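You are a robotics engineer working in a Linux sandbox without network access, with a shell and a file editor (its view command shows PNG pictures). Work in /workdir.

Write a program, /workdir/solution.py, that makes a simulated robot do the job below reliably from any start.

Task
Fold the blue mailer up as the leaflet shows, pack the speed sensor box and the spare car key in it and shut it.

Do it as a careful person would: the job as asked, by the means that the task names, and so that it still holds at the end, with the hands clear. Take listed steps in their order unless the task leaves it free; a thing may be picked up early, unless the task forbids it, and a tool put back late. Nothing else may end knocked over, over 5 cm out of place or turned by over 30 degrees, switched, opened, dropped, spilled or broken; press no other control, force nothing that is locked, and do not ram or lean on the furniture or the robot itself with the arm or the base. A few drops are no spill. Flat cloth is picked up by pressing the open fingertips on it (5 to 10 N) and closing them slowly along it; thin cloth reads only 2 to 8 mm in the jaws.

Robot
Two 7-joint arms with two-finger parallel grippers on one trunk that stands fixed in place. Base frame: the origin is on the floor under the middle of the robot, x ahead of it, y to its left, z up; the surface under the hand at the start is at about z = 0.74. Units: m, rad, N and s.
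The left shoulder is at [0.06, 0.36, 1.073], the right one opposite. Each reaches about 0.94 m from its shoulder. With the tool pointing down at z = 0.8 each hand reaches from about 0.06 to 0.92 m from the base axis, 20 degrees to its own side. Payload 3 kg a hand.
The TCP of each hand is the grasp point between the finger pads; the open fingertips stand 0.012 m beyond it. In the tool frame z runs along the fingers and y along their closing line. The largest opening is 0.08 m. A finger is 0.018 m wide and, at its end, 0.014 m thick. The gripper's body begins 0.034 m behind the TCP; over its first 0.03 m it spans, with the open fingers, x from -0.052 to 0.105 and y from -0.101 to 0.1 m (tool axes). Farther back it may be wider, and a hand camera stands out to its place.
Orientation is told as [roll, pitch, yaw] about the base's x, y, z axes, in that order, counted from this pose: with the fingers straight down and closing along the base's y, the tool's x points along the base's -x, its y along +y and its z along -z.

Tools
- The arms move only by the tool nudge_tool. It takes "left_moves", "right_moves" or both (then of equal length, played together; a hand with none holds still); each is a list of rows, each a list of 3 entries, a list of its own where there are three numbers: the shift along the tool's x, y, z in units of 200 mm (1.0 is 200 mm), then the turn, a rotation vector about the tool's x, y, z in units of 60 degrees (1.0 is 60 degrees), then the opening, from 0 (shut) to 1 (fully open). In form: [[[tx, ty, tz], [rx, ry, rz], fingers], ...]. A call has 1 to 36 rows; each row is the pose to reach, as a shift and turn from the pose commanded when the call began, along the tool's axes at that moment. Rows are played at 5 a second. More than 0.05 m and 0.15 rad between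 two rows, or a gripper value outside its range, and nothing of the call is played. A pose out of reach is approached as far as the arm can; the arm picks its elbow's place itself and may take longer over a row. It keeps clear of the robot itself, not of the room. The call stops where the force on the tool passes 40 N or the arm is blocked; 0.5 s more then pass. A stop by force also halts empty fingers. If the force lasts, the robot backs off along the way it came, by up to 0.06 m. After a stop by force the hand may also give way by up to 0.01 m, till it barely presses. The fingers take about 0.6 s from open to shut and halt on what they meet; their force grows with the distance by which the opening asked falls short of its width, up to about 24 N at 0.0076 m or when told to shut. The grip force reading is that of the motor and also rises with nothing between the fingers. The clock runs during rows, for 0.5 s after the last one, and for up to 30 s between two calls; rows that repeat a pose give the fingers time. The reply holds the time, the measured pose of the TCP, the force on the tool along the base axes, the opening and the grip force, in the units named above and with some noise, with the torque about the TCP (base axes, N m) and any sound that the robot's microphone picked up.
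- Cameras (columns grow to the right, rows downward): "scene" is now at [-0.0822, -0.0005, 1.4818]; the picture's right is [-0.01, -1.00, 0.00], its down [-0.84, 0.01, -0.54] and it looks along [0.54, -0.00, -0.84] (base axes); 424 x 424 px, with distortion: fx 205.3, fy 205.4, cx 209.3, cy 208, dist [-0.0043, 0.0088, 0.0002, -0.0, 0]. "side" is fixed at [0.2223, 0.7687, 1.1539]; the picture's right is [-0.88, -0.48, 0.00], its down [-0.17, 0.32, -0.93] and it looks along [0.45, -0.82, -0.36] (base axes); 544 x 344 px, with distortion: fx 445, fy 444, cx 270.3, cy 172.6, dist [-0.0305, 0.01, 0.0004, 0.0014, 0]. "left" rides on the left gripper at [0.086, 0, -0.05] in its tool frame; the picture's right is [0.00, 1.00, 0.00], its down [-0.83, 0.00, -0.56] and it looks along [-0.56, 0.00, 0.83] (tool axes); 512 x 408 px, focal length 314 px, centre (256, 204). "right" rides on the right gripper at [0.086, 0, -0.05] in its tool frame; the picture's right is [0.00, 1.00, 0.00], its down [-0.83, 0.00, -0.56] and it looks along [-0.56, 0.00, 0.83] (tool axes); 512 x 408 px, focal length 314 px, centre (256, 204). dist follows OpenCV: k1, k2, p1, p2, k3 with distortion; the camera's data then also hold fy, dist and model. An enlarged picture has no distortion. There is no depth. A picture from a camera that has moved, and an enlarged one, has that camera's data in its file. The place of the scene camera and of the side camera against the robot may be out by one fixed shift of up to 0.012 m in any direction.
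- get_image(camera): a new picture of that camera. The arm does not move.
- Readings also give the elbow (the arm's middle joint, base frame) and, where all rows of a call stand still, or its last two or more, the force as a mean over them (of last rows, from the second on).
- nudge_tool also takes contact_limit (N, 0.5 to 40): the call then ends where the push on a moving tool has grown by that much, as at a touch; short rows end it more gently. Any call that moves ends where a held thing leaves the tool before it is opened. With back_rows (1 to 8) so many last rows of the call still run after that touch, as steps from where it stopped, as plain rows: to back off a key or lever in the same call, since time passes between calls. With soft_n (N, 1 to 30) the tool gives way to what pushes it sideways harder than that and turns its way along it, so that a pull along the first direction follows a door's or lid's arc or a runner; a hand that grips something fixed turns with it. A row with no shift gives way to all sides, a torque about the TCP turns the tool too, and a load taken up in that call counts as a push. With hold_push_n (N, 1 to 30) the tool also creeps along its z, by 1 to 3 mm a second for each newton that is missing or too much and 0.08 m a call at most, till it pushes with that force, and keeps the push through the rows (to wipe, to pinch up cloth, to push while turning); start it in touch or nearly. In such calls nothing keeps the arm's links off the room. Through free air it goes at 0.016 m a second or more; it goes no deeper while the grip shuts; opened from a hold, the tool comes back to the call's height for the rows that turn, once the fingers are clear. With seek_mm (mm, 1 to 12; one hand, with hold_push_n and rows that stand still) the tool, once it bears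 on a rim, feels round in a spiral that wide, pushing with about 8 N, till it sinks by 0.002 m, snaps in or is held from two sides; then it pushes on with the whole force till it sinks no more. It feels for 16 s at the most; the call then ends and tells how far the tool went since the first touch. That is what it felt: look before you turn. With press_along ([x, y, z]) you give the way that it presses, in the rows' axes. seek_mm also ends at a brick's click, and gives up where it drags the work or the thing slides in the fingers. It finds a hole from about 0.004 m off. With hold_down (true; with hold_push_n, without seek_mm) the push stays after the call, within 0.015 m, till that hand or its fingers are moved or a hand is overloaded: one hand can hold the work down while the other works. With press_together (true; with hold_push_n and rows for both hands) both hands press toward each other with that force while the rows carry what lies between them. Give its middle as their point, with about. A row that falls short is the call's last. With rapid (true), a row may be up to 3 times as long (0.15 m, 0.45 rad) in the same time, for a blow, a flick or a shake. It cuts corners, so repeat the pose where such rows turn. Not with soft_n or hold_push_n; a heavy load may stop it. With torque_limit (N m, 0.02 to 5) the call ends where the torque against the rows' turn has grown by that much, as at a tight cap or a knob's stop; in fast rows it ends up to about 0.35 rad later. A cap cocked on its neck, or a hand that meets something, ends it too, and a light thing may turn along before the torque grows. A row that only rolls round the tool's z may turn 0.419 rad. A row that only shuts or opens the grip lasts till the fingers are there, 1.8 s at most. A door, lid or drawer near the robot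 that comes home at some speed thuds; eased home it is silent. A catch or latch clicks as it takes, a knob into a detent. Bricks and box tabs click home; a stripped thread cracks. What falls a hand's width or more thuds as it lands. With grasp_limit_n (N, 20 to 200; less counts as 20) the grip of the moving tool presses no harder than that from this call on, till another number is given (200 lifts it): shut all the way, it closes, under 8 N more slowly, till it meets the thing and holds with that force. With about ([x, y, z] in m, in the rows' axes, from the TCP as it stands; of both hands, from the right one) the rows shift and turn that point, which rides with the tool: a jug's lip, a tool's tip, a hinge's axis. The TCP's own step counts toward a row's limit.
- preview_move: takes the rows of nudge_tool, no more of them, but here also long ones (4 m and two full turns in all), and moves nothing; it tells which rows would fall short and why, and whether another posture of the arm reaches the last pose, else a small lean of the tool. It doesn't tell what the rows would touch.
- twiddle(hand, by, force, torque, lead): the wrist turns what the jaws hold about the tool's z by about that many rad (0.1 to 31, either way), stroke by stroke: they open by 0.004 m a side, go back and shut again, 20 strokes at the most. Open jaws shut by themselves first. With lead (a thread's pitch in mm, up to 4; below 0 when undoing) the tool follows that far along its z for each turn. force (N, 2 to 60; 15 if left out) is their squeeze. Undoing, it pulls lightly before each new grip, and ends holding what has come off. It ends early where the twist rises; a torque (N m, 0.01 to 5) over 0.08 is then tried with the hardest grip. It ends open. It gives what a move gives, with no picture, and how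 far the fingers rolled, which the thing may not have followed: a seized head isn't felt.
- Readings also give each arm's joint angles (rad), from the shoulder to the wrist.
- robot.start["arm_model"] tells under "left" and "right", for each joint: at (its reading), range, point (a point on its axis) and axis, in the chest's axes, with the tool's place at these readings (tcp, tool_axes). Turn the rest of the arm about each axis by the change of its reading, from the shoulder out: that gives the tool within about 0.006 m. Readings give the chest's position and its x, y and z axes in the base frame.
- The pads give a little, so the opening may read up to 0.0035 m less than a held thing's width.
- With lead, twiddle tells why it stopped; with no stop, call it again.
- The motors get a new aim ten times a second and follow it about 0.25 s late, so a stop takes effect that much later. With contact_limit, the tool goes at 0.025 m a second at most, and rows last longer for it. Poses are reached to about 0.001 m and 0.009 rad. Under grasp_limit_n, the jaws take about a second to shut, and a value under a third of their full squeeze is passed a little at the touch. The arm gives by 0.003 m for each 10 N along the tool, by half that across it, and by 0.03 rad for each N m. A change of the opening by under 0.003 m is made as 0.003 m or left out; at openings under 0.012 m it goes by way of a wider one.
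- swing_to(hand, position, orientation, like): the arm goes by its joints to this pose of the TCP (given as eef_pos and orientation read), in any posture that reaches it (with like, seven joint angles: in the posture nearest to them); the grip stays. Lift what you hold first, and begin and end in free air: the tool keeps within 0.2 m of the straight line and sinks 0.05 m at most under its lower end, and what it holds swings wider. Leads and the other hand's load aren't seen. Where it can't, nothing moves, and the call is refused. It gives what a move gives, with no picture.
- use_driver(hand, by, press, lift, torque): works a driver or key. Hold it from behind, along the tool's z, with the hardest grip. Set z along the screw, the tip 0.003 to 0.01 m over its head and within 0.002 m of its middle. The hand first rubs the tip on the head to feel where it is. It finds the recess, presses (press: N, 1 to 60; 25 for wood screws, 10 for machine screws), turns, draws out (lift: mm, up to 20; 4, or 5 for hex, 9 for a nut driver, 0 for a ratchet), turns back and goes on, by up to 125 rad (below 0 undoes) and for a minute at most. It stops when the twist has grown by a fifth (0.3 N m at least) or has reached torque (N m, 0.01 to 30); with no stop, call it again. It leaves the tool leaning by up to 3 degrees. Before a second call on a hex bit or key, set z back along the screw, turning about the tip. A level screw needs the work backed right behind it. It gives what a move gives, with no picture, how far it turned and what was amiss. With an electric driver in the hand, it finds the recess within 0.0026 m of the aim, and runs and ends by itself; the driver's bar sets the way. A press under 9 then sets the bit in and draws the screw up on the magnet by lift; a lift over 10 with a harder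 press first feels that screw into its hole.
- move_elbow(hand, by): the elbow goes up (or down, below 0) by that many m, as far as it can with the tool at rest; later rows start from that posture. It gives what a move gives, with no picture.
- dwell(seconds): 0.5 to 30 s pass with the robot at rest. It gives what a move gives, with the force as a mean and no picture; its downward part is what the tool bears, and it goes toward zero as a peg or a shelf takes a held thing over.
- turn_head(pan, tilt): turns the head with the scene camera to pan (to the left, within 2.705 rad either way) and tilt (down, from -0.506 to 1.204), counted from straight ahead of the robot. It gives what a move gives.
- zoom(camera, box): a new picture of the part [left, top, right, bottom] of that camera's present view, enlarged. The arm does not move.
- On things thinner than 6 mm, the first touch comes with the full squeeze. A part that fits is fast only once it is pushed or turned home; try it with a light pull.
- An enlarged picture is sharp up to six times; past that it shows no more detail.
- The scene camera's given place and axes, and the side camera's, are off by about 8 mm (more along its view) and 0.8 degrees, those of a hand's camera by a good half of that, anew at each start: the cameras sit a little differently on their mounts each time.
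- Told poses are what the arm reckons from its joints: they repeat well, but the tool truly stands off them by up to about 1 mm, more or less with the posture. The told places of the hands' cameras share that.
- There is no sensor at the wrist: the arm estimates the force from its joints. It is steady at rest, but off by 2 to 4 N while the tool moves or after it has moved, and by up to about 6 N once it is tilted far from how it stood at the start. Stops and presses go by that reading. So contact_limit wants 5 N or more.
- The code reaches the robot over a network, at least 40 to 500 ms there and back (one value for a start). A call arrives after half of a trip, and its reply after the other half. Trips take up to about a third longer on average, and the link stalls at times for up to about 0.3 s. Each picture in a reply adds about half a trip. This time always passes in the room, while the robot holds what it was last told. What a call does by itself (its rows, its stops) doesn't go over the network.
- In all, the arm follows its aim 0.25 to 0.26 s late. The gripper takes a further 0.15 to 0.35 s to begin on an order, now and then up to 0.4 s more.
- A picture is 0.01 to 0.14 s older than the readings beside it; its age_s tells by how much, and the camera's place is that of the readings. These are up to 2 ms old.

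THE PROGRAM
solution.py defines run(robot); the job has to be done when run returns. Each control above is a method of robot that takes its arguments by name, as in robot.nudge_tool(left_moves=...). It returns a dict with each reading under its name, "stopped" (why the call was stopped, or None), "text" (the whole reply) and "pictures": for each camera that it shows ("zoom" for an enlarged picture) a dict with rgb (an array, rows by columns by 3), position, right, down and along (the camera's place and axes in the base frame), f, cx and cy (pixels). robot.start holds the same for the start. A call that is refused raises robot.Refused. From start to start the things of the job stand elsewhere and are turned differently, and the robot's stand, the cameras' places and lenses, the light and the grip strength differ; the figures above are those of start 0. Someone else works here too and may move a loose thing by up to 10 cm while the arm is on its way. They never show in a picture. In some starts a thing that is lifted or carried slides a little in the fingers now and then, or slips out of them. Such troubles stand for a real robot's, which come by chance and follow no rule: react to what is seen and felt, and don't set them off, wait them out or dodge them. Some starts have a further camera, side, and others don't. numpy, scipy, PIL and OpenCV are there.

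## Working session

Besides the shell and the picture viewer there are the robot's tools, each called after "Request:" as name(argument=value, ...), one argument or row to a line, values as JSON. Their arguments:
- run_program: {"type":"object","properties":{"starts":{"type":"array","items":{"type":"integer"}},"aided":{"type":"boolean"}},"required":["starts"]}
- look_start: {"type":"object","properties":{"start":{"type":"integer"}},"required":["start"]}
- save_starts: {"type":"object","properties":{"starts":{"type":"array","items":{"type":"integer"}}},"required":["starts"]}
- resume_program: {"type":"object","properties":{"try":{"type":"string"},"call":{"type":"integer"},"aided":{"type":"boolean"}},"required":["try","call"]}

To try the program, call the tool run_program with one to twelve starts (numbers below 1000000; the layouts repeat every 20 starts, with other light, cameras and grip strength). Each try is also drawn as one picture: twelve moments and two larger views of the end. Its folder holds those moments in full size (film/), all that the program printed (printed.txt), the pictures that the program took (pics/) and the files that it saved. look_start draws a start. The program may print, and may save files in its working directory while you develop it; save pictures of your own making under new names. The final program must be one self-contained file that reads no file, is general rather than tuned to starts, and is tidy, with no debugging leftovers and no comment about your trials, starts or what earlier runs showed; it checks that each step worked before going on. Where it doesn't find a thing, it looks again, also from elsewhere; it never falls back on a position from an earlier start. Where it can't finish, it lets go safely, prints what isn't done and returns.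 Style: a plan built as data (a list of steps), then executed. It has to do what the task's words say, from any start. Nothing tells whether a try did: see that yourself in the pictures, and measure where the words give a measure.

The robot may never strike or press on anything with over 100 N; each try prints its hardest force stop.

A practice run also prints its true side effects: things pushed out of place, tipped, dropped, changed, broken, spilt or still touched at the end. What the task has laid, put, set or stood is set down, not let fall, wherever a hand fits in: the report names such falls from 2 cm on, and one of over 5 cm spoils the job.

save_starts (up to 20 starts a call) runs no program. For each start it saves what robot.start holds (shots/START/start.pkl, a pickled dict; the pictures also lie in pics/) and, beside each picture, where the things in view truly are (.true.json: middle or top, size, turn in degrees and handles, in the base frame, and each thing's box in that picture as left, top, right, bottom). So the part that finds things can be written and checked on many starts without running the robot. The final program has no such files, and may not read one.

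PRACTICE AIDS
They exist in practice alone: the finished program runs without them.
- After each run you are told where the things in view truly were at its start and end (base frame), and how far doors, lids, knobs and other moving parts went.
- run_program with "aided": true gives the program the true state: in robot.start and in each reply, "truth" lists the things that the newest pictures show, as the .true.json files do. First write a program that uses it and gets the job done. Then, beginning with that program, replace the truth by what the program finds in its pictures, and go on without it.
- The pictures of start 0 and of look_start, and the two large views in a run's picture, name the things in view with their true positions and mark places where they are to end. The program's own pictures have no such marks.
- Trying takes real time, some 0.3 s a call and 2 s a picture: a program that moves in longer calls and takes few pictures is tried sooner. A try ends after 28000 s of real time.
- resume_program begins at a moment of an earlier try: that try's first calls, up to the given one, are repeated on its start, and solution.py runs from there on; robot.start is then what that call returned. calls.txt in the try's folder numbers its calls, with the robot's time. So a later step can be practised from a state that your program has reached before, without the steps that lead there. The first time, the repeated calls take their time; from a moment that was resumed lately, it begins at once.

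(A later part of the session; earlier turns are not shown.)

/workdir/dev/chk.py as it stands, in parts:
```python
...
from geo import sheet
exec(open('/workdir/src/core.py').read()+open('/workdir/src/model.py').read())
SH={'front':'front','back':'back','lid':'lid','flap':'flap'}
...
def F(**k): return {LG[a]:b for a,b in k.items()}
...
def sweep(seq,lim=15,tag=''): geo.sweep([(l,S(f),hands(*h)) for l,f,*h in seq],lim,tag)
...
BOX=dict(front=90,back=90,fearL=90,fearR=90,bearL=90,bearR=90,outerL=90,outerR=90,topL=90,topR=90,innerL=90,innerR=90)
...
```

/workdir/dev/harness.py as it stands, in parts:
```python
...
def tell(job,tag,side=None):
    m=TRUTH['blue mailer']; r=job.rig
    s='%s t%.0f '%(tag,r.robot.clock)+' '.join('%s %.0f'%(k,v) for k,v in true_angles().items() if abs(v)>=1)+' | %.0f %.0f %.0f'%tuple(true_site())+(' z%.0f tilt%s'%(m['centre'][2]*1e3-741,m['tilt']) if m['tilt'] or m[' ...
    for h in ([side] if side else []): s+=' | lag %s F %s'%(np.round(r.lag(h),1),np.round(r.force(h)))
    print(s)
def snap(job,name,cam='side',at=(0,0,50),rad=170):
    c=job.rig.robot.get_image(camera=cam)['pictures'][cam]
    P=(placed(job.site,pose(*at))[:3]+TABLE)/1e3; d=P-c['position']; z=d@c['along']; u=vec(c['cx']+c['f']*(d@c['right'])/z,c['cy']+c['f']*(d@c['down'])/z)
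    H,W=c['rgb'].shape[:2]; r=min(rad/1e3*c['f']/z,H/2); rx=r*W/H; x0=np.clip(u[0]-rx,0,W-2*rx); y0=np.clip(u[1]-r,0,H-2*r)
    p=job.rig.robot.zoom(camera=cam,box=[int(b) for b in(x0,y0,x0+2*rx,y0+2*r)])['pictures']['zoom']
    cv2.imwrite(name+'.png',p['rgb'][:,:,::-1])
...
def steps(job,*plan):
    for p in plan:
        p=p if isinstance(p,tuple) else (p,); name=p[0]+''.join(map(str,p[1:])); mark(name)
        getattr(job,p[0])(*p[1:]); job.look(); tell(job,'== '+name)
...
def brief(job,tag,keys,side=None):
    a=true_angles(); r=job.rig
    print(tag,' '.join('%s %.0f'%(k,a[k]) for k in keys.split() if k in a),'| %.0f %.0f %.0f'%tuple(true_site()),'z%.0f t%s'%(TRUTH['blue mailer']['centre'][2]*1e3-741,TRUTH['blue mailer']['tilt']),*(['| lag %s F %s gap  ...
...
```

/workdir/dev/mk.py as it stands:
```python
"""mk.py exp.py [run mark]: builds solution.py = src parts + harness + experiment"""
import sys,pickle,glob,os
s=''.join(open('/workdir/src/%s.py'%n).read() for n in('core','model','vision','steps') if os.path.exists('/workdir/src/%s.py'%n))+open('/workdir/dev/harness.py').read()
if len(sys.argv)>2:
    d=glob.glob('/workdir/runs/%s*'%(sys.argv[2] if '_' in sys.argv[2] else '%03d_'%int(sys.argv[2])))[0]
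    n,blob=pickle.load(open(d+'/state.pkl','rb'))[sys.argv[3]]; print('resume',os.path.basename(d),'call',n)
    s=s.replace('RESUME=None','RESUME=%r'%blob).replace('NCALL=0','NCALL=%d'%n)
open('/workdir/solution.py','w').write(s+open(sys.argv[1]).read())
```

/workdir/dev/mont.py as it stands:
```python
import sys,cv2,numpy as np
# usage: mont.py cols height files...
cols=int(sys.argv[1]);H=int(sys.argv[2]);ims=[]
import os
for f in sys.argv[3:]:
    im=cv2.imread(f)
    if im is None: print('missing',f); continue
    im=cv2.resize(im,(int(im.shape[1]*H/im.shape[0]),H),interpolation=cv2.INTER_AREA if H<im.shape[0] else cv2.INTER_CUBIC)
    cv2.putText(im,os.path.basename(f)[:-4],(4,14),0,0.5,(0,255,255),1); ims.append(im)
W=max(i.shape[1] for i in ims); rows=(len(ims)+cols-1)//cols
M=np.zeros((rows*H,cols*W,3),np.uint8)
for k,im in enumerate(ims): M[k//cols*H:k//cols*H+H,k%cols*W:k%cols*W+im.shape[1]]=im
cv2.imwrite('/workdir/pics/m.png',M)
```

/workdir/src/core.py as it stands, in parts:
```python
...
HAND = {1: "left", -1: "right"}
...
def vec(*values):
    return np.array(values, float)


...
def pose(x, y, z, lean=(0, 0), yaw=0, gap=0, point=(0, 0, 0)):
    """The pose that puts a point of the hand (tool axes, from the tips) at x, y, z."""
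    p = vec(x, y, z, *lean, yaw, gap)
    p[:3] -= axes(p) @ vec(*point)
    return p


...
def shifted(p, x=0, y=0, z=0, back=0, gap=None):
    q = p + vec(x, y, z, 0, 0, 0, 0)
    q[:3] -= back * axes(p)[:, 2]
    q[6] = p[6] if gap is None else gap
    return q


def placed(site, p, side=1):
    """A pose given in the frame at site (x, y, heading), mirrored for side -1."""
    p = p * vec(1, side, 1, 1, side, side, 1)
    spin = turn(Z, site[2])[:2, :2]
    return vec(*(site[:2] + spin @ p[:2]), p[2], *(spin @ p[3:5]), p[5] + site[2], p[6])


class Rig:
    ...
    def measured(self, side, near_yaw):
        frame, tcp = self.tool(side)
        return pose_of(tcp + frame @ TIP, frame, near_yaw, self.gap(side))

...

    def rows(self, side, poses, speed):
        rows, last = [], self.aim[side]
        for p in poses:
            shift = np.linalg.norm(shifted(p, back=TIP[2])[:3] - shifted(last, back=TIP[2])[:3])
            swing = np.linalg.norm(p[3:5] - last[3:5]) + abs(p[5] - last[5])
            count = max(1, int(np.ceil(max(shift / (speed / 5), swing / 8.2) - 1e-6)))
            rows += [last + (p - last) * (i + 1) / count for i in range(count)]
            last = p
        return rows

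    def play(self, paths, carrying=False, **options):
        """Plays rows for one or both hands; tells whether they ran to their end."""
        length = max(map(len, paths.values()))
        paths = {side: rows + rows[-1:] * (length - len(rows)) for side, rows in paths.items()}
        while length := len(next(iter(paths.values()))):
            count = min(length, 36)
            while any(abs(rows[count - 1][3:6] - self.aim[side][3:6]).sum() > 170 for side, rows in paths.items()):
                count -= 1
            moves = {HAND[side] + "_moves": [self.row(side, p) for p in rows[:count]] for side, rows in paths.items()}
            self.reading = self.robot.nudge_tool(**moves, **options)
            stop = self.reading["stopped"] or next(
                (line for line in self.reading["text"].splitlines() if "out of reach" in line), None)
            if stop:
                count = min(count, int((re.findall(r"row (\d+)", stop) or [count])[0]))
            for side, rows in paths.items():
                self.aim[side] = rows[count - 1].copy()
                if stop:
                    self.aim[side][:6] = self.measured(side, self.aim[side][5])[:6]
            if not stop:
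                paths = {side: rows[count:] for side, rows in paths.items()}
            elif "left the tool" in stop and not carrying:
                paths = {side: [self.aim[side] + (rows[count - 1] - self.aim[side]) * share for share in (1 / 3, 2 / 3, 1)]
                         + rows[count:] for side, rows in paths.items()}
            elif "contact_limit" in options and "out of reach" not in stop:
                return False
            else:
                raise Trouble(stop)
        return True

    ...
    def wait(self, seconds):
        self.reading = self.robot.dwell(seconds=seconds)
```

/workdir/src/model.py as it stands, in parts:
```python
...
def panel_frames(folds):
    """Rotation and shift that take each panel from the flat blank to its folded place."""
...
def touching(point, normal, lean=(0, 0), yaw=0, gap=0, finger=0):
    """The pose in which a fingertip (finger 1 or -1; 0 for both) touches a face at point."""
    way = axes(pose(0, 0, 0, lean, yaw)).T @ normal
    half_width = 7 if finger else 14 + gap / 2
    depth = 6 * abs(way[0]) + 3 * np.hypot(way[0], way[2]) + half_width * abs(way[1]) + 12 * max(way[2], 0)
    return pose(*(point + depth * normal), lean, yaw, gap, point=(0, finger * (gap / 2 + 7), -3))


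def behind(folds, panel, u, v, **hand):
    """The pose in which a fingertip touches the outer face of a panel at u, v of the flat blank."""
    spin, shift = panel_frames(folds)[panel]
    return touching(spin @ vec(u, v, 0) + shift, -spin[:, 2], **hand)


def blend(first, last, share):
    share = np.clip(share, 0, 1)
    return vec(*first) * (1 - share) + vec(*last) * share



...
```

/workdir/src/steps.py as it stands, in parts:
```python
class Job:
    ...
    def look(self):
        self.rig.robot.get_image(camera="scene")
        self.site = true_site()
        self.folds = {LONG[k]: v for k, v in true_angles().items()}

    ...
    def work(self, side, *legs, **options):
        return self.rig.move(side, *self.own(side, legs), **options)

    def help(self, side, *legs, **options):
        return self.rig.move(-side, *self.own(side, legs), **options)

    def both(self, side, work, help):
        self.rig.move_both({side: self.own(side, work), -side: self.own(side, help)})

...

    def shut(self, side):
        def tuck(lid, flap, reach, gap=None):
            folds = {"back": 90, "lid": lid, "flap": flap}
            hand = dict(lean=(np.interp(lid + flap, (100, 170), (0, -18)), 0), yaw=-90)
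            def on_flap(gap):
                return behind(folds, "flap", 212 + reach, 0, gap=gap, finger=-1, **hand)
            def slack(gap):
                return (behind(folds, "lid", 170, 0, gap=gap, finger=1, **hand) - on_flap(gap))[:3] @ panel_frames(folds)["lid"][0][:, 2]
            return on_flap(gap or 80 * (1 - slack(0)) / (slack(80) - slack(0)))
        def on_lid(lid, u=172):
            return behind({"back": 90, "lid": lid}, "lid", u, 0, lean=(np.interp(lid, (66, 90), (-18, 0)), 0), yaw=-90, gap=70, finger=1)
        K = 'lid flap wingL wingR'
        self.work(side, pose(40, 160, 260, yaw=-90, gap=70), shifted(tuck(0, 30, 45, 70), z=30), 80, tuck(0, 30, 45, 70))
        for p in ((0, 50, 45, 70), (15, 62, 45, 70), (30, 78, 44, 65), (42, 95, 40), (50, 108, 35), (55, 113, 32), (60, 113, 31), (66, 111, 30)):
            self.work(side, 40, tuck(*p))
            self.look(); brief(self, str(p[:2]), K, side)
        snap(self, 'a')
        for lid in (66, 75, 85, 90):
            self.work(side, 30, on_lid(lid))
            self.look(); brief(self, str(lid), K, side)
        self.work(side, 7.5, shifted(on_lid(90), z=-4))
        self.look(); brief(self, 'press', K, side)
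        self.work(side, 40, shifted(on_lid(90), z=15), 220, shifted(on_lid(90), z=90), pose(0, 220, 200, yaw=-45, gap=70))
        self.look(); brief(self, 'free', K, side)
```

Request:
resume_program(
  try="043_start17",
  call=133,
  aided=true,
)

```text
start 17: the program ran to its end; ended at 426 s after 64 calls; force stops 0; side effects: none; picture: runs/046_start17/film.png
truly, at the start (base frame, m): blue mailer middle [0.588, 0.063, 0.741], turned -89.0 degrees; speed sensor box middle [0.503, 0.408, 0.75], turned 7.0 degrees; blue mailer inside top [0.592, 0.063, 0.743], turned -89.0 degrees; spare car key middle [0.597, -0.227, 0.748], turned -106.0 degrees; blue mailer right inner wall middle [0.59, -0.123, 0.741], turned to -0.0 degrees (shut 90.0, open 0.0); blue mailer right wall top middle [0.589, -0.09, 0.741], turned to -0.0 degrees (shut 90.0, open 0.0); blue mailer right outer wall middle [0.589, -0.056, 0.741], turned to -0.0 degrees (shut 90.0, open 0.0); blue mailer right front ear middle [0.508, -0.046, 0.741], turned to -0.0 degrees (shut 90.0, open 0.0); blue mailer right back ear middle [0.669, -0.044, 0.741], turned to 0.0 degrees (shut 90.0, open 0.0); blue mailer left inner wall middle [0.585, 0.248, 0.741], turned to -0.0 degrees (shut 90.0, open 0.0); blue mailer front wall middle [0.506, 0.062, 0.741], turned to 0.0 degrees (shut 90.0, open 0.0); blue mailer left wall top middle [0.586, 0.215, 0.741], turned to -0.0 degrees (shut 90.0, open 0.0); blue mailer right lid wing middle [0.751, -0.035, 0.741], turned to 0.0 degrees (shut 90.0, open 0.0); blue mailer back wall middle [0.67, 0.064, 0.741], turned to -0.0 degrees (shut 90.0, open 0.0); blue mailer left outer wall middle [0.586, 0.182, 0.741], turned to -0.0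 degrees (shut 90.0, open 0.0); blue mailer left front ear middle [0.506, 0.169, 0.741], turned to -0.0 degrees (shut 90.0, open 0.0)
truly, at the end (base frame, m): blue mailer middle [0.62, 0.007, 0.741], turned -91.0 degrees; speed sensor box middle [0.503, 0.408, 0.75], turned 7.0 degrees; blue mailer inside top [0.624, 0.007, 0.743], turned -91.0 degrees; spare car key middle [0.625, -0.239, 0.748], turned -132.0 degrees; blue mailer right lid wing middle [0.617, -0.069, 0.817], turned to 92.7 degrees (shut 90.0, open 0.0); blue mailer right wall top middle [0.619, -0.078, 0.803], turned to 80.6 degrees (shut 90.0, open 0.0); blue mailer right outer wall middle [0.619, -0.081, 0.772], turned to 89.6 degrees (shut 90.0, open 0.0); blue mailer right inner wall middle [0.619, -0.074, 0.774], turned to 98.6 degrees (shut 90.0, open 0.0); blue mailer left lid wing middle [0.619, 0.083, 0.817], turned to 94.0 degrees (shut 90.0, open 0.0); blue mailer left wall top middle [0.622, 0.092, 0.803], turned to 85.2 degrees (shut 90.0, open 0.0); blue mailer tuck flap middle [0.567, 0.008, 0.861], turned to 49.4 degrees (shut 90.0, open 0.0); blue mailer lid middle [0.632, 0.007, 0.834], turned to 49.3 degrees (shut 90.0, open 0.0); blue mailer left outer wall middle [0.622, 0.096, 0.772], turned to 89.6 degrees (shut 90.0, open 0.0); blue mailer left inner wall middle [0.621, 0.088, 0.773], turned to 94.1 degrees (shut 90.0, open 0.0); blue mailer back wall middle [0.671, 0.006, 0.772], turned to 91.2 degrees (shut 90.0, open 0.0); blue mailer front wall middle [0.569, 0.008, 0.772], turned to 90.2 degrees (shut 90.0, open 0.0)
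truly, parts that move: blue mailer right inner wall turns from 90 (shut) to 0 (open) degrees: -0 at the start, -0 to 98.6 on the way, 98.6 at the end; blue mailer right wall top turns from 90 (shut) to 0 (open) degrees: -0 at the start, -0 to 80.6 on the way, 80.6 at the end; blue mailer right outer wall turns from 90 (shut) to 0 (open) degrees: -0 at the start, -0 to 89.6 on the way, 89.6 at the end; blue mailer right front ear turns from 90 (shut) to 0 (open) degrees: -0 at the start, -0 to -0 on the way, -0 at the end; blue mailer right back ear turns from 90 (shut) to 0 (open) degrees: 0 at the start, 0 to 0 on the way, 0 at the end; blue mailer left inner wall turns from 90 (shut) to 0 (open) degrees: -0 at the start, -0 to 95.3 on the way, 94.1 at the end; blue mailer front wall turns from 90 (shut) to 0 (open) degrees: 0 at the start, 0 to 90.2 on the way, 90.2 at the end; blue mailer left wall top turns from 90 (shut) to 0 (open) degrees: -0 at the start, -0 to 85.8 on the way, 85.2 at the end
63 front 90 back 89 lid -1 fearL 89 bearL 89 wingL 94 outerL 90 topL 85 innerL 95 fearR 90 bearR 90 wingR 93 outerR 90 topR 81 innerR 99 | 571 4 -1
f105 lid 5 flap 98 wingL 94 wingR 93 | 568 3 -2 z0 t0 | lag [1.6 1.6 5.8] F [ 3. -3.  4.] gap 0.0
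== fold_flap-1 t378 front 90 back 90 lid 2 flap 57 fearL 89 bearL 89 wingL 94 outerL 90 topL 86 innerL 95 fearR 90 bearR 90 wingR 93 outerR 90 topR 81 innerR 99 | 571 4 -1
== drop_side-1 t381 front 90 back 90 lid 2 flap 57 fearL 89 bearL 89 wingL 94 outerL 90 topL 85 innerL 94 fearR 90 bearR 90 wingR 93 outerR 90 topR 81 innerR 99 | 571 4 -1
(0, 50) lid 2 flap 57 wingL 94 wingR 93 | 571 4 -1 z0 t0 | lag [0.7 2.  3.1] F [-0. -3. -0.] gap 70.0
(15, 62) lid 6 flap 70 wingL 94 wingR 93 | 562 5 -1 z1 t1 | lag [0.6 1.6 2.9] F [-1. -2. -0.] gap 70.0
(30, 78) lid 23 flap 83 wingL 94 wingR 93 | 558 6 -1 z1 t0 | lag [0.2 1.8 3.6] F [ 0. -2. -0.] gap 63.7
(42, 95) lid 38 flap 90 wingL 94 wingR 93 | 561 6 -1 z0 t0 | lag [0.4 2.2 4.4] F [-3. -2.  3.] gap 46.5
(50, 108) lid 50 flap 88 wingL 94 wingR 93 | 573 6 -1 z0 t0 | lag [0.6 1.7 3.7] F [-2. -1.  2.] gap 43.7
(55, 113) lid 56 flap 87 wingL 94 wingR 93 | 587 6 -1 z0 t0 | lag [0.4 1.7 3.9] F [-1. -0.  4.] gap 40.3
(60, 113) lid 62 flap 75 wingL 94 wingR 93 | 607 6 -1 z0 t0 | lag [0.8 1.5 3.3] F [-0. -2.  3.] gap 43.4
(66, 111) lid 68 flap 70 wingL 94 wingR 93 | 629 5 -1 z1 t0 | lag [0.9 1.4 3.4] F [-1. -2.  3.] gap 46.5
66 lid 66 flap 69 wingL 94 wingR 93 | 631 5 -1 z0 t0 | lag [0.2 1.4 3.2] F [-2. -2.  3.] gap 69.6
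75 lid 70 flap 57 wingL 94 wingR 93 | 631 6 -1 z0 t0 | lag [0.8 1.7 3.7] F [-1. -2.  2.] gap 69.6
85 lid 80 flap 57 wingL 94 wingR 93 | 629 7 -1 z0 t0 | lag [0.4 1.7 3. ] F [-1. -2.  3.] gap 69.6
90 lid 85 flap 54 wingL 94 wingR 93 | 628 7 -1 z0 t0 | lag [1.4 1.4 3.8] F [-1. -3.  4.] gap 69.6
press lid 85 flap 50 wingL 94 wingR 93 | 628 7 -1 z0 t0 | lag [2.3 1.6 7. ] F [ 1. -3.  8.] gap 70.0
free lid 49 flap 49 wingL 94 wingR 93 | 620 7 -1 z0 t0 | lag [0.2 1.5 3.2] F [-2. -0. -2.] gap 69.6
== shut-1 t413 front 90 back 91 lid 49 flap 49 fearL 89 bearL 89 wingL 94 outerL 90 topL 85 innerL 94 fearR 90 bearR 90 wingR 93 outerR 90 topR 81 innerR 99 | 620 7 -1
10 s t424 front 90 back 91 lid 49 flap 49 fearL 89 bearL 89 wingL 94 outerL 90 topL 85 innerL 94 fearR 90 bearR 90 wingR 93 outerR 90 topR 81 innerR 99 | 620 7 -1
marks {'fold_wing1': 134, 'drop_front1': 141, 'take_side-1': 143, 'fold_wing-1': 145, 'fold_flap-1': 152, 'drop_side-1': 157, 'shut-1': 159, 'end': 197}
```

```bash
cd /workdir
head -12 runs/046_start17/printed.txt | cut -c1-220; sed -n 140,160p runs/046_start17/calls.txt; python3 dev/mont.py 3 330 runs/046_start17/a.png runs/046_start17/b.png runs/046_start17/c.png
```

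```text
w60 lid 3 flap 1 wingL 56 wingR -1 | 572 4 0 z1 t0 | lag [0.3 0.5 0.7] F [ 3. -1.  1.] gap 0.0
w168 lid -3 flap 1 wingL 160 wingR -1 | 574 4 -1 z1 t0 | lag [-0.3 -0.2  0.6] F [-1. -0. -1.] gap 0.0
== fold_wing1 t335 front 90 back 90 lid -1 fearL 89 bearL 89 wingL 94 outerL 90 topL 85 innerL 94 fearR 90 bearR 90 wingR -1 outerR 90 topR 81 innerR 99 | 573 4 -1
== drop_front1 t339 front 90 back 90 fearL 89 bearL 89 wingL 94 outerL 90 topL 85 innerL 94 fearR 90 bearR 90 wingR -1 outerR 90 topR 81 innerR 99 | 571 4 -1
== take_side-1 t344 front 90 back 90 fearL 89 bearL 89 wingL 94 outerL 90 topL 85 innerL 95 fearR 90 bearR 90 wingR -1 outerR 90 topR 81 innerR 99 | 571 4 -1
w60 lid 4 flap 1 wingL 94 wingR 50 | 568 3 -2 z1 t0 | lag [1.7 1.4 3.5] F [ 4. -2. -2.] gap 0.0
w168 lid -4 flap 1 wingL 94 wingR 159 | 571 4 -1 z2 t1 | lag [-0.   2.2  3.5] F [-0. -2. -1.] gap 0.0
== fold_wing-1 t363 front 90 back 89 lid -1 fearL 89 bearL 89 wingL 94 outerL 90 topL 85 innerL 95 fearR 90 bearR 90 wingR 93 outerR 90 topR 81 innerR 99 | 571 4 -1
f105 lid 5 flap 98 wingL 94 wingR 93 | 568 3 -2 z0 t0 | lag [1.6 1.6 5.8] F [ 3. -3.  4.] gap 0.0
== fold_flap-1 t378 front 90 back 90 lid 2 flap 57 fearL 89 bearL 89 wingL 94 outerL 90 topL 86 innerL 95 fearR 90 bearR 90 wingR 93 outerR 90 topR 81 innerR 99 | 571 4 -1
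== drop_side-1 t381 front 90 back 90 lid 2 flap 57 fearL 89 bearL 89 wingL 94 outerL 90 topL 85 innerL 94 fearR 90 bearR 90 wingR 93 outerR 90 topR 81 innerR 99 | 571 4 -1
(0, 50) lid 2 flap 57 wingL 94 wingR 93 | 571 4 -1 z0 t0 | lag [0.7 2.  3.1] F [-0. -3. -0.] gap 70.0
140 334.6 s nudge_tool
141 334.9 s get_image
142 339.2 s nudge_tool
143 339.4 s get_image
144 344.3 s nudge_tool
145 344.5 s get_image
146 350.4 s nudge_tool
147 350.6 s get_image
148 353.8 s nudge_tool
149 354.0 s get_image
150 359.9 s dwell
151 363.0 s nudge_tool
152 363.2 s get_image
153 368.5 s nudge_tool
154 368.7 s get_image
155 374.5 s dwell
156 377.5 s nudge_tool
157 377.7 s get_image
158 381.0 s nudge_tool
159 381.3 s get_image
160 386.3 s nudge_tool
```

View /workdir/pics/m.png

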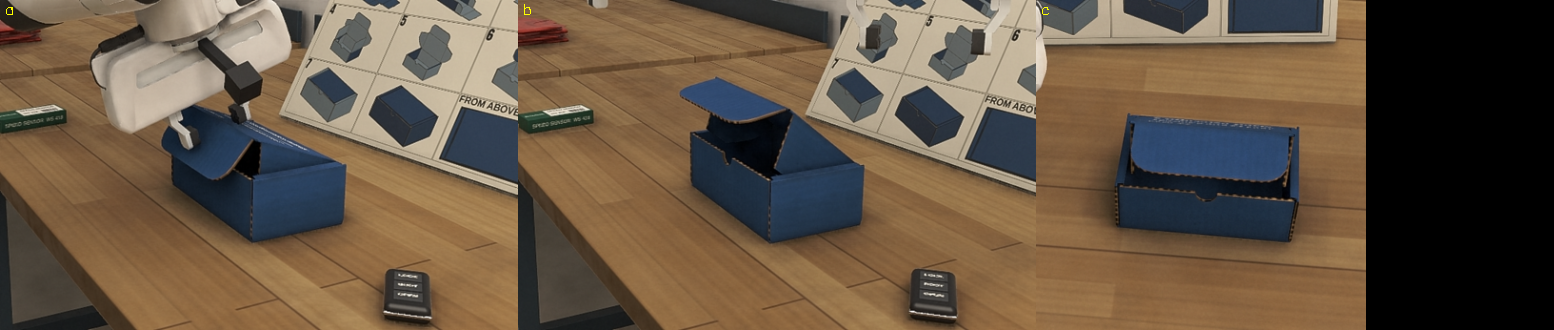

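```bash
cd /workdir && cat > /tmp/s6.py <<'E'
exec(open('/workdir/dev/chk.py').read())
def mir(p): return placed(vec(0,0,0),p,-1)
def st(L,ph): return F(**BOX,wingL=92,wingR=92,lid=L,flap=ph)
def tip(L,ph):
    s,t=panel_frames(st(L,ph))['flap']; return s@vec(266,0,0)+t
V=-15
def vee(L,ph,r,gap=None):
    f=st(L,ph); hand=dict(lean=(np.interp(L+ph,(100,170),(0,-7)),0),yaw=-90)
    spin,shift=panel_frames(f)['lid']
    def slack(g): return (behind(f,'flap',212+r,V,gap=g,finger=-1,**hand)-behind(f,'lid',170,V,gap=g,finger=1,**hand))[:3]@-spin[:,2]
    g=80*(1-slack(0))/(slack(80)-slack(0))
    return behind(f,'flap',212+r,V,gap=gap or g,finger=-1,**hand)
stop=touching(vec(54,-68,35),X,lean=(12,-42),yaw=90)
print(np.round(stop))
path=[(0,35,45,70),(0,55,45,70),(15,68,45,70),(28,82,44,65),(40,97,42,None),(48,110,38,None),(54,115,35,None),(60,115,33,None),(66,112,31,None)]
for L,ph,r,g in path:
    p=vee(L,ph,r,g); print(L,ph,np.round(p,1),'tip',np.round(tip(L,ph)[[0,2]],1),end=' '); sweep([(0,st(L,ph),p,stop)],14)
def down(L,gap=80): return behind(st(L,100),'lid',np.interp(L,(66,90),(158,190)),V,lean=(np.interp(L,(66,90),(-7,0)),0),yaw=-90,gap=gap,finger=1)
for L,ph in((66,105),(75,98),(85,92),(90,90)): print(L,np.round(down(L),1),end=' '); sweep([(0,st(L,ph),down(L),stop)],14)
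E
python3 /tmp/s6.py
```

```text
[ 68. -66.  33.  12. -42.  90.   0.]
0 35 [ 75. -15. 201.   0.   0. -90.  70.] tip [ 21.8 207.1]  b:fin+/back -1@0; a:tip-/flap 0@0; b:fin+/bearR 0@0; b:tip+/back 1@0; b:fin+/lid 1@0; b:fin+/wingR 2@0; b:tip+/bearR 5@0; b:cam/table 5@0; b:tip+/lid 9@0; b:palm/wingR 10@0; b:block/lid 11@0; b:palm/lid 11@0; a:fin-/flap 11@0; b:tip+/wingR 12@0; b:palm/outerR 12@0; b:block/wingR 12@0; b:palm/topR 13@0
0 55 [ 61.2 -15.  191.3   0.    0.  -90.   70. ] tip [  8.1 194.2]  b:fin+/back -1@0; a:tip-/flap 0@0; b:fin+/bearR 0@0; b:tip+/back 1@0; b:fin+/lid 1@0; b:fin+/wingR 2@0; b:tip+/bearR 5@0; b:cam/table 5@0; b:tip+/lid 9@0; b:palm/wingR 10@0; b:block/lid 11@0; b:palm/lid 11@0; b:tip+/wingR 12@0; b:palm/outerR 12@0; b:block/wingR 12@0; b:palm/topR 13@0
15 68 [ 23.6 -15.  166.4   0.    0.  -90.   70. ] tip [-27.8 166.7]  b:fin+/back -1@0; a:tip-/flap 0@0; b:fin+/bearR 0@0; b:tip+/back 1@0; b:fin+/lid 1@0; b:fin+/wingR 2@0; b:tip+/bearR 5@0; b:cam/table 5@0; b:tip+/lid 10@0; b:palm/wingR 10@0; b:palm/lid 12@0; b:palm/outerR 12@0; b:tip+/wingR 12@0; b:palm/topR 13@0
28 82 [  0.5 -15.  139.2  -1.    0.  -90.   65. ] tip [-46.7 133.2]  b:fin+/back -1@0; a:tip-/flap -0@0; b:fin+/bearR 0@0; b:tip+/back 1@0; b:fin+/lid 1@0; b:fin+/wingR 3@0; b:tip+/bearR 5@0; b:cam/table 5@0; b:tip+/lid 10@0; b:palm/wingR 11@0; b:palm/lid 12@0; b:palm/outerR 12@0; b:tip+/wingR 13@0; b:palm/topR 13@0
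40 97 [-14.8 -15.  112.8  -3.7   0.  -90.   51.3] tip [-50.7 100.1]  b:fin+/back -1@0; a:tip-/flap 0@0; b:fin+/bearR 0@0; a:tip+/lid 1@0; b:tip+/back 1@0; b:fin+/lid 1@0; b:fin+/wingR 3@0; b:tip+/bearR 5@0; b:cam/table 5@0; b:tip+/lid 11@0; b:palm/wingR 11@0; b:palm/outerR 12@0; b:tip+/wingR 12@0; b:palm/lid 13@0; b:palm/topR 13@0
48 110 [-12.6 -15.   97.4  -5.8   0.  -90.   51.5] tip [-44.4  79.4]  b:fin+/back -1@0; a:tip-/flap 0@0; b:fin+/bearR 0@0; a:tip+/lid 1@0; b:tip+/back 1@0; b:fin+/lid 2@0; b:fin+/wingR 3@0; b:tip+/bearR 5@0; b:cam/table 5@0; b:tip+/lid 10@0; b:palm/wingR 12@0; b:palm/outerR 12@0; b:tip+/wingR 12@0; b:palm/topR 13@0; b:palm/lid 13@0; a:palm/lid 13@0; a:palm/flap 13@0; a:fin-/flap 13@0
54 115 [-11.8 -15.   89.1  -6.9   0.  -90.   52.1] tip [-41.2  68.1]  b:fin+/back -1@0; a:tip-/flap 0@0; b:fin+/bearR 0@0; a:tip+/lid 1@0; b:tip+/back 1@0; b:fin+/lid 2@0; b:fin+/wingR 4@0; b:tip+/bearR 5@0; b:cam/table 5@0; b:tip+/lid 10@0; a:fin-/flap 11@0; a:palm/lid 12@0; b:palm/outerR 12@0; b:tip+/wingR 12@0; b:palm/wingR 12@0; a:palm/flap 13@0; b:palm/topR 13@0; b:palm/lid 14@0
60 115 [-11.2 -15.   81.3  -7.    0.  -90.   57.1] tip [-41.3  58.3]  b:fin+/back -1@0; a:tip-/flap 0@0; b:fin+/bearR 0@0; a:tip+/lid 1@0; b:tip+/back 1@0; b:fin+/lid 2@0; b:fin+/wingR 4@0; b:tip+/bearR 5@0; b:cam/table 5@0; a:fin-/flap 10@0; b:tip+/lid 10@0; a:palm/lid 12@0; b:palm/outerR 12@0; b:tip+/wingR 13@0; a:palm/flap 13@0; b:palm/topR 13@0; a:tip-/front 13@0; b:palm/wingR 13@0
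66 112 [-10.2 -15.   73.8  -7.    0.  -90.   65.1] tip [-43.2  48.8]  b:fin+/back -1@0; a:tip-/flap 0@0; b:fin+/bearR 0@0; a:tip+/lid 1@0; b:tip+/back 1@0; b:fin+/lid 2@0; b:fin+/wingR 4@0; b:tip+/bearR 5@0; b:cam/table 5@0; a:tip-/front 6@0; a:fin-/flap 9@0; b:tip+/lid 10@0; b:palm/outerR 12@0; b:tip+/wingR 13@0; b:palm/topR 13@0; a:palm/lid 13@0; a:fin-/lid 13@0
66 [-33.7 -15.   79.   -7.    0.  -90.   80. ]  b:fin+/back -1@0; a:tip+/lid 0@0; b:fin+/bearR 0@0; b:tip+/back 1@0; b:fin+/lid 2@0; b:fin+/wingR 4@0; b:tip+/bearR 5@0; b:cam/table 5@0; b:tip+/lid 10@0; b:palm/outerR 12@0; b:tip+/wingR 13@0; b:palm/topR 13@0
75 [-49.4 -15.   76.9  -4.4   0.  -90.   80. ]  b:fin+/back -1@0; a:tip+/lid 0@0; b:fin+/bearR 0@0; b:tip+/back 1@0; b:fin+/lid 2@0; b:fin+/wingR 4@0; b:tip+/bearR 5@0; b:cam/table 5@0; b:tip+/lid 9@0; b:palm/outerR 12@0; b:tip+/wingR 12@0; b:palm/topR 13@0
85 [-66.  -15.   69.3  -1.5   0.  -90.   80. ]  b:fin+/back -1@0; a:tip+/lid 0@0; b:fin+/bearR 0@0; b:tip+/back 1@0; b:fin+/lid 3@0; b:fin+/wingR 4@0; b:tip+/bearR 5@0; b:cam/table 5@0; b:tip+/lid 9@0; b:tip+/wingR 12@0; b:palm/outerR 12@0; b:palm/topR 13@0
90 [-73.5 -15.   63.5   0.    0.  -90.   80. ]  b:fin+/back -1@0; a:tip+/lid 0@0; b:fin+/bearR 0@0; b:tip+/back 1@0; b:fin+/lid 3@0; b:fin+/wingR 4@0; b:tip+/bearR 5@0; b:cam/table 5@0; b:tip+/lid 9@0; b:tip+/wingR 11@0; b:palm/outerR 12@0; b:palm/topR 13@0; a:tip+/flap 14@0
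```

```bash
cd /workdir && cat > /tmp/s7.py <<'E'
exec(open('/workdir/dev/chk.py').read())
for v,z,lean in((-70,42,(16,-40)),(-70,42,(22,-36)),(-68,45,(22,-38))):
    stop=touching(vec(54,v,z),X,lean=lean,yaw=90)
    sweep([(L,F(**BOX,wingL=92,wingR=92,lid=L,flap=90),None,stop) for L in(0,45,90)],16,str((v,z,lean)))
E
python3 /tmp/s7.py
python3 - <<'E'
s=open('/workdir/src/core.py').read()
s=s.replace('''    def rows(self, side, poses, speed):''','''    def settle(self, side):
        """Takes the measured pose of a free hand as its aim."""
        self.aim[side][:6] = self.measured(side, self.aim[side][5])[:6]

    def rows(self, side, poses, speed):''').replace('''                if stop:
                    self.aim[side][:6] = self.measured(side, self.aim[side][5])[:6]''','''                if stop:
                    self.settle(side)''')
open('/workdir/src/core.py','w').write(s)
s=open('/workdir/src/steps.py').read()
a=s.index('    def shut(self, side):')
s=s[:a]+'''    def shut(self, side):
        def tuck(lid, flap, reach, gap=None):
            folds = {"back": 90, "lid": lid, "flap": flap}
            hand = dict(lean=(np.interp(lid + flap, (100, 170), (0, -7)), 0), yaw=-90)
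            def on_flap(gap):
                return behind(folds, "flap", 212 + reach, -15, gap=gap, finger=-1, **hand)
            def slack(gap):
                return (behind(folds, "lid", 170, -15, gap=gap, finger=1, **hand) - on_flap(gap))[:3] @ panel_frames(folds)["lid"][0][:, 2]
            return on_flap(gap or 80 * (1 - slack(0)) / (slack(80) - slack(0)))
        def on_lid(lid):
            lean, u = blend((-7, 155), (0, 190), (lid - 66) / 24)
            return behind({"back": 90, "lid": lid}, "lid", u, -15, lean=(lean, 0), yaw=-90, gap=80, finger=1)
        K = 'lid flap wingL wingR'
        def see(tag): self.rig.robot.get_image(camera="scene"); brief(self, tag, K, side)
        for hand in HAND: self.rig.settle(hand)
        stop = touching(vec(54, -70, 42), X, lean=(22, -36), yaw=90)
        self.both(side, [pose(40, 160, 260, yaw=-90, gap=70), shifted(tuck(0, 35, 45, 70), z=30)],
                  [pose(40, -220, 120, lean=(10, -30), yaw=90), shifted(stop, x=20, y=-70, z=10), shifted(stop, x=15), 40, stop])
        self.work(side, 80, tuck(0, 35, 45, 70))
        for p in ((0, 55, 45, 70), (15, 68, 45, 70), (28, 82, 44, 65), (40, 97, 42), (48, 110, 38), (54, 115, 35), (60, 115, 33), (66, 112, 31)):
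            self.work(side, 40, tuck(*p))
            see(str(p[:2]))
        snap(self, 'a')
        for lid in (66, 75, 85, 90):
            self.work(side, 30, on_lid(lid))
            see(str(lid))
        self.work(side, 7.5, shifted(on_lid(90), z=-5))
        see('press')
        self.work(side, 40, shifted(on_lid(90), z=15), 220, shifted(on_lid(90), z=90), pose(0, 220, 200, yaw=-45, gap=70))
        self.help(side, 60, shifted(stop, x=15), 220, shifted(stop, x=20, y=-70, z=10), pose(0, -240, 200, yaw=45))
        see('free')
'''
open('/workdir/src/steps.py','w').write(s)
E
cat > dev/x13.py <<'E'
def test(job):
    rig=job.rig; job.look()
    steps(job,('shut',-1))
    rig.wait(10); job.look(); tell(job,'10 s')
    snap(job,'b'); snap(job,'c','scene')
E
python3 dev/mk.py dev/x13.py 46 shut-1
```

```text
(-70, 42, (16, -40)) b:tip+/back 1@0; b:fin+/back 3@0; b:fin+/lid 4@0; b:fin+/bearR 4@0; b:fin+/wingR 5@0; b:tip+/bearR 5@0; b:tip+/lid 7@0; b:tip+/wingR 9@0; b:palm/wingR 11@0; b:palm/lid 13@0; b:tip-/back 15@0; b:cam/table 15@0; b:block/lid 15@0
(-70, 42, (22, -36)) b:tip+/back 1@0; b:tip+/bearR 5@0; b:fin+/back 6@0; b:fin+/lid 6@0; b:fin+/bearR 7@0; b:fin+/wingR 7@0; b:tip+/lid 8@0; b:palm/wingR 9@0; b:tip+/wingR 10@0; b:palm/lid 11@0; b:tip-/back 14@0
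(-68, 45, (22, -38)) b:tip+/back 1@0; b:fin+/back 6@0; b:fin+/lid 6@0; b:tip+/bearR 6@0; b:tip+/lid 6@0; b:fin+/wingR 7@0; b:fin+/bearR 7@0; b:palm/wingR 9@0; b:tip+/wingR 10@0; b:palm/lid 10@0; b:tip-/back 14@0
resume 046_start17 call 159
```

Request:
resume_program(
  try="046_start17",
  call=159,
  aided=true,
)

```text
start 17: the program ran to its end; ended at 432 s after 41 calls; force stops 0; side effects: none; picture: runs/047_start17/film.png
truly, at the start (base frame, m): blue mailer middle [0.588, 0.063, 0.741], turned -89.0 degrees; speed sensor box middle [0.503, 0.408, 0.75], turned 7.0 degrees; blue mailer inside top [0.592, 0.063, 0.743], turned -89.0 degrees; spare car key middle [0.597, -0.227, 0.748], turned -106.0 degrees; blue mailer right inner wall middle [0.59, -0.123, 0.741], turned to -0.0 degrees (shut 90.0, open 0.0); blue mailer right wall top middle [0.589, -0.09, 0.741], turned to -0.0 degrees (shut 90.0, open 0.0); blue mailer right outer wall middle [0.589, -0.056, 0.741], turned to -0.0 degrees (shut 90.0, open 0.0); blue mailer right front ear middle [0.508, -0.046, 0.741], turned to -0.0 degrees (shut 90.0, open 0.0); blue mailer right back ear middle [0.669, -0.044, 0.741], turned to 0.0 degrees (shut 90.0, open 0.0); blue mailer left inner wall middle [0.585, 0.248, 0.741], turned to -0.0 degrees (shut 90.0, open 0.0); blue mailer front wall middle [0.506, 0.062, 0.741], turned to 0.0 degrees (shut 90.0, open 0.0); blue mailer left wall top middle [0.586, 0.215, 0.741], turned to -0.0 degrees (shut 90.0, open 0.0); blue mailer right lid wing middle [0.751, -0.035, 0.741], turned to 0.0 degrees (shut 90.0, open 0.0); blue mailer back wall middle [0.67, 0.064, 0.741], turned to -0.0 degrees (shut 90.0, open 0.0); blue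 mailer left outer wall middle [0.586, 0.182, 0.741], turned to -0.0 degrees (shut 90.0, open 0.0); blue mailer left front ear middle [0.506, 0.169, 0.741], turned to -0.0 degrees (shut 90.0, open 0.0)
truly, at the end (base frame, m): blue mailer middle [0.524, 0.006, 0.741], turned -91.0 degrees; speed sensor box middle [0.503, 0.408, 0.75], turned 7.0 degrees; blue mailer inside top [0.528, 0.006, 0.743], turned -91.0 degrees; spare car key middle [0.625, -0.239, 0.748], turned -132.0 degrees; blue mailer right lid wing middle [0.52, -0.069, 0.818], turned to 92.7 degrees (shut 90.0, open 0.0); blue mailer right wall top middle [0.523, -0.079, 0.803], turned to 80.6 degrees (shut 90.0, open 0.0); blue mailer left lid wing middle [0.522, 0.082, 0.818], turned to 94.0 degrees (shut 90.0, open 0.0); blue mailer left wall top middle [0.525, 0.092, 0.803], turned to 85.2 degrees (shut 90.0, open 0.0); blue mailer right outer wall middle [0.523, -0.082, 0.772], turned to 89.6 degrees (shut 90.0, open 0.0); blue mailer right inner wall middle [0.523, -0.075, 0.774], turned to 98.6 degrees (shut 90.0, open 0.0); blue mailer left outer wall middle [0.525, 0.095, 0.772], turned to 89.6 degrees (shut 90.0, open 0.0); blue mailer left inner wall middle [0.524, 0.088, 0.773], turned to 94.1 degrees (shut 90.0, open 0.0); blue mailer lid middle [0.536, 0.006, 0.835], turned to 48.2 degrees (shut 90.0, open 0.0); blue mailer tuck flap middle [0.473, 0.007, 0.859], turned to 59.1 degrees (shut 90.0, open 0.0); blue mailer back wall middle [0.574, 0.006, 0.772], turned to 91.2 degrees (shut 90.0, open 0.0); blue mailer front wall middle [0.472, 0.007, 0.772], turned to 90.6 degrees (shut 90.0, open 0.0)
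truly, parts that move: blue mailer right inner wall turns from 90 (shut) to 0 (open) degrees: -0 at the start, -0 to 98.6 on the way, 98.6 at the end; blue mailer right wall top turns from 90 (shut) to 0 (open) degrees: -0 at the start, -0 to 80.6 on the way, 80.6 at the end; blue mailer right outer wall turns from 90 (shut) to 0 (open) degrees: -0 at the start, -0 to 89.6 on the way, 89.6 at the end; blue mailer right front ear turns from 90 (shut) to 0 (open) degrees: -0 at the start, -0 to -0 on the way, -0 at the end; blue mailer right back ear turns from 90 (shut) to 0 (open) degrees: 0 at the start, 0 to 0 on the way, 0 at the end; blue mailer left inner wall turns from 90 (shut) to 0 (open) degrees: -0 at the start, -0 to 95.3 on the way, 94.1 at the end; blue mailer front wall turns from 90 (shut) to 0 (open) degrees: 0 at the start, 0 to 90.6 on the way, 90.6 at the end; blue mailer left wall top turns from 90 (shut) to 0 (open) degrees: -0 at the start, -0 to 85.8 on the way, 85.2 at the end
(0, 55) lid 2 flap 57 wingL 94 wingR 93 | 571 4 -1 z0 t0 | lag [0.3 0.4 0.2] F [ 0. -2. -2.] gap 70.0
(15, 68) lid 9 flap 75 wingL 94 wingR 93 | 568 5 -1 z3 t2 | lag [0.6 0.4 0.1] F [-1. -1. -0.] gap 70.0
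(28, 82) lid 23 flap 90 wingL 94 wingR 93 | 562 5 -1 z0 t0 | lag [-0.2 -0.   1. ] F [-1. -2.  2.] gap 65.8
(40, 97) lid 34 flap 112 wingL 94 wingR 93 | 563 6 -1 z0 t0 | lag [-0.6  0.4  0.9] F [-2.  0.  2.] gap 51.8
(48, 110) lid 39 flap 116 wingL 94 wingR 93 | 566 6 -1 z0 t0 | lag [0.5 0.8 2.4] F [-4. -2.  5.] gap 51.4
(54, 115) lid 44 flap 119 wingL 94 wingR 93 | 568 5 -1 z0 t0 | lag [0.2 0.9 3. ] F [-4. -1.  7.] gap 51.8
(60, 115) lid 50 flap 118 wingL 94 wingR 93 | 569 5 -1 z0 t0 | lag [0.4 0.4 3.3] F [-1. -2.  7.] gap 57.4
(66, 112) lid 56 flap 113 wingL 94 wingR 93 | 571 5 -2 z0 t0 | lag [0.4 0.7 3.5] F [-3. -2.  8.] gap 65.5
66 lid 55 flap 94 wingL 94 wingR 93 | 560 6 -1 z0 t0 | lag [0.3 0.5 0.9] F [-0. -0.  2.] gap 79.8
75 lid 60 flap 85 wingL 94 wingR 93 | 545 6 -1 z0 t0 | lag [-0.2  0.5  1.9] F [ 0. -2.  4.] gap 79.8
85 lid 75 flap 68 wingL 94 wingR 93 | 532 6 -1 z0 t0 | lag [0.1 0.5 2.2] F [-1. -1.  4.] gap 79.8
90 lid 84 flap 63 wingL 94 wingR 93 | 525 7 -1 z0 t0 | lag [0.3 1.  3. ] F [ 0. -1.  5.] gap 79.8
press lid 85 flap 55 wingL 94 wingR 93 | 525 7 -1 z0 t0 | lag [0.3 0.8 6.3] F [-2. -5. 13.] gap 79.4
free lid 48 flap 59 wingL 94 wingR 93 | 524 6 -1 z0 t0 | lag [-0.1 -0.1  0. ] F [-2. -2.  1.] gap 71.7
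== shut-1 t419 front 91 back 91 lid 48 flap 59 fearL 89 bearL 89 wingL 94 outerL 90 topL 85 innerL 94 fearR 90 bearR 90 wingR 93 outerR 90 topR 81 innerR 99 | 524 6 -1
10 s t430 front 91 back 91 lid 48 flap 59 fearL 89 bearL 89 wingL 94 outerL 90 topL 85 innerL 94 fearR 90 bearR 90 wingR 93 outerR 90 topR 81 innerR 99 | 524 6 -1
marks {'shut-1': 160, 'end': 200}
```

```bash
cd /workdir && python3 - <<'E'
s=open('/workdir/src/steps.py').read()
a=s.index('    def shut(self, side):')
s=s[:a]+'''    def shut(self, side):
        tuck = [pose(u, -15, z, lean=(lean, 0), yaw=-90, gap=gap) for u, z, lean, gap in (
            (80, 230, 0, 70), (75, 201, 0, 70), (61, 191, 0, 70), (26, 166, 0, 70), (3, 139, -1, 65), (-14, 113, -4, 51),
            (-15, 97, -7, 47), (-19.5, 83, -8, 42), (-22.5, 74, -8, 39), (-28, 68.5, -2, 44), (-38, 68.5, 0, 64))]
        K = 'lid flap wingL wingR'
        def see(tag): self.rig.robot.get_image(camera="scene"); brief(self, tag, K, side)
        for hand in HAND: self.rig.settle(hand)
        stop = touching(vec(54, -70, 42), X, lean=(22, -36), yaw=90)
        self.both(side, [pose(40, 160, 260, yaw=-90, gap=70), tuck[0]],
                  [pose(40, -220, 120, lean=(10, -30), yaw=90), shifted(stop, x=20, y=-70, z=10), shifted(stop, x=15), 40, stop])
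        self.work(side, 80, tuck[1], 40, *tuck[2:5])
        for p in tuck[5:]:
            self.work(side, 30, p)
            see(str(p[2]))
        snap(self, 'a')
        for z in (-5, -10, -14):
            self.work(side, 7.5, shifted(tuck[-1], z=z))
            see('press')
        self.work(side, 40, shifted(tuck[-1], z=15), 220, shifted(tuck[-1], z=90), pose(0, 220, 200, yaw=-45, gap=70))
        self.help(side, 60, shifted(stop, x=15), 220, shifted(stop, x=20, y=-70, z=10), pose(0, -240, 200, yaw=45))
        see('free')
'''
open('/workdir/src/steps.py','w').write(s)
E
python3 dev/mk.py dev/x13.py 46 shut-1
```

```text
resume 046_start17 call 159
```

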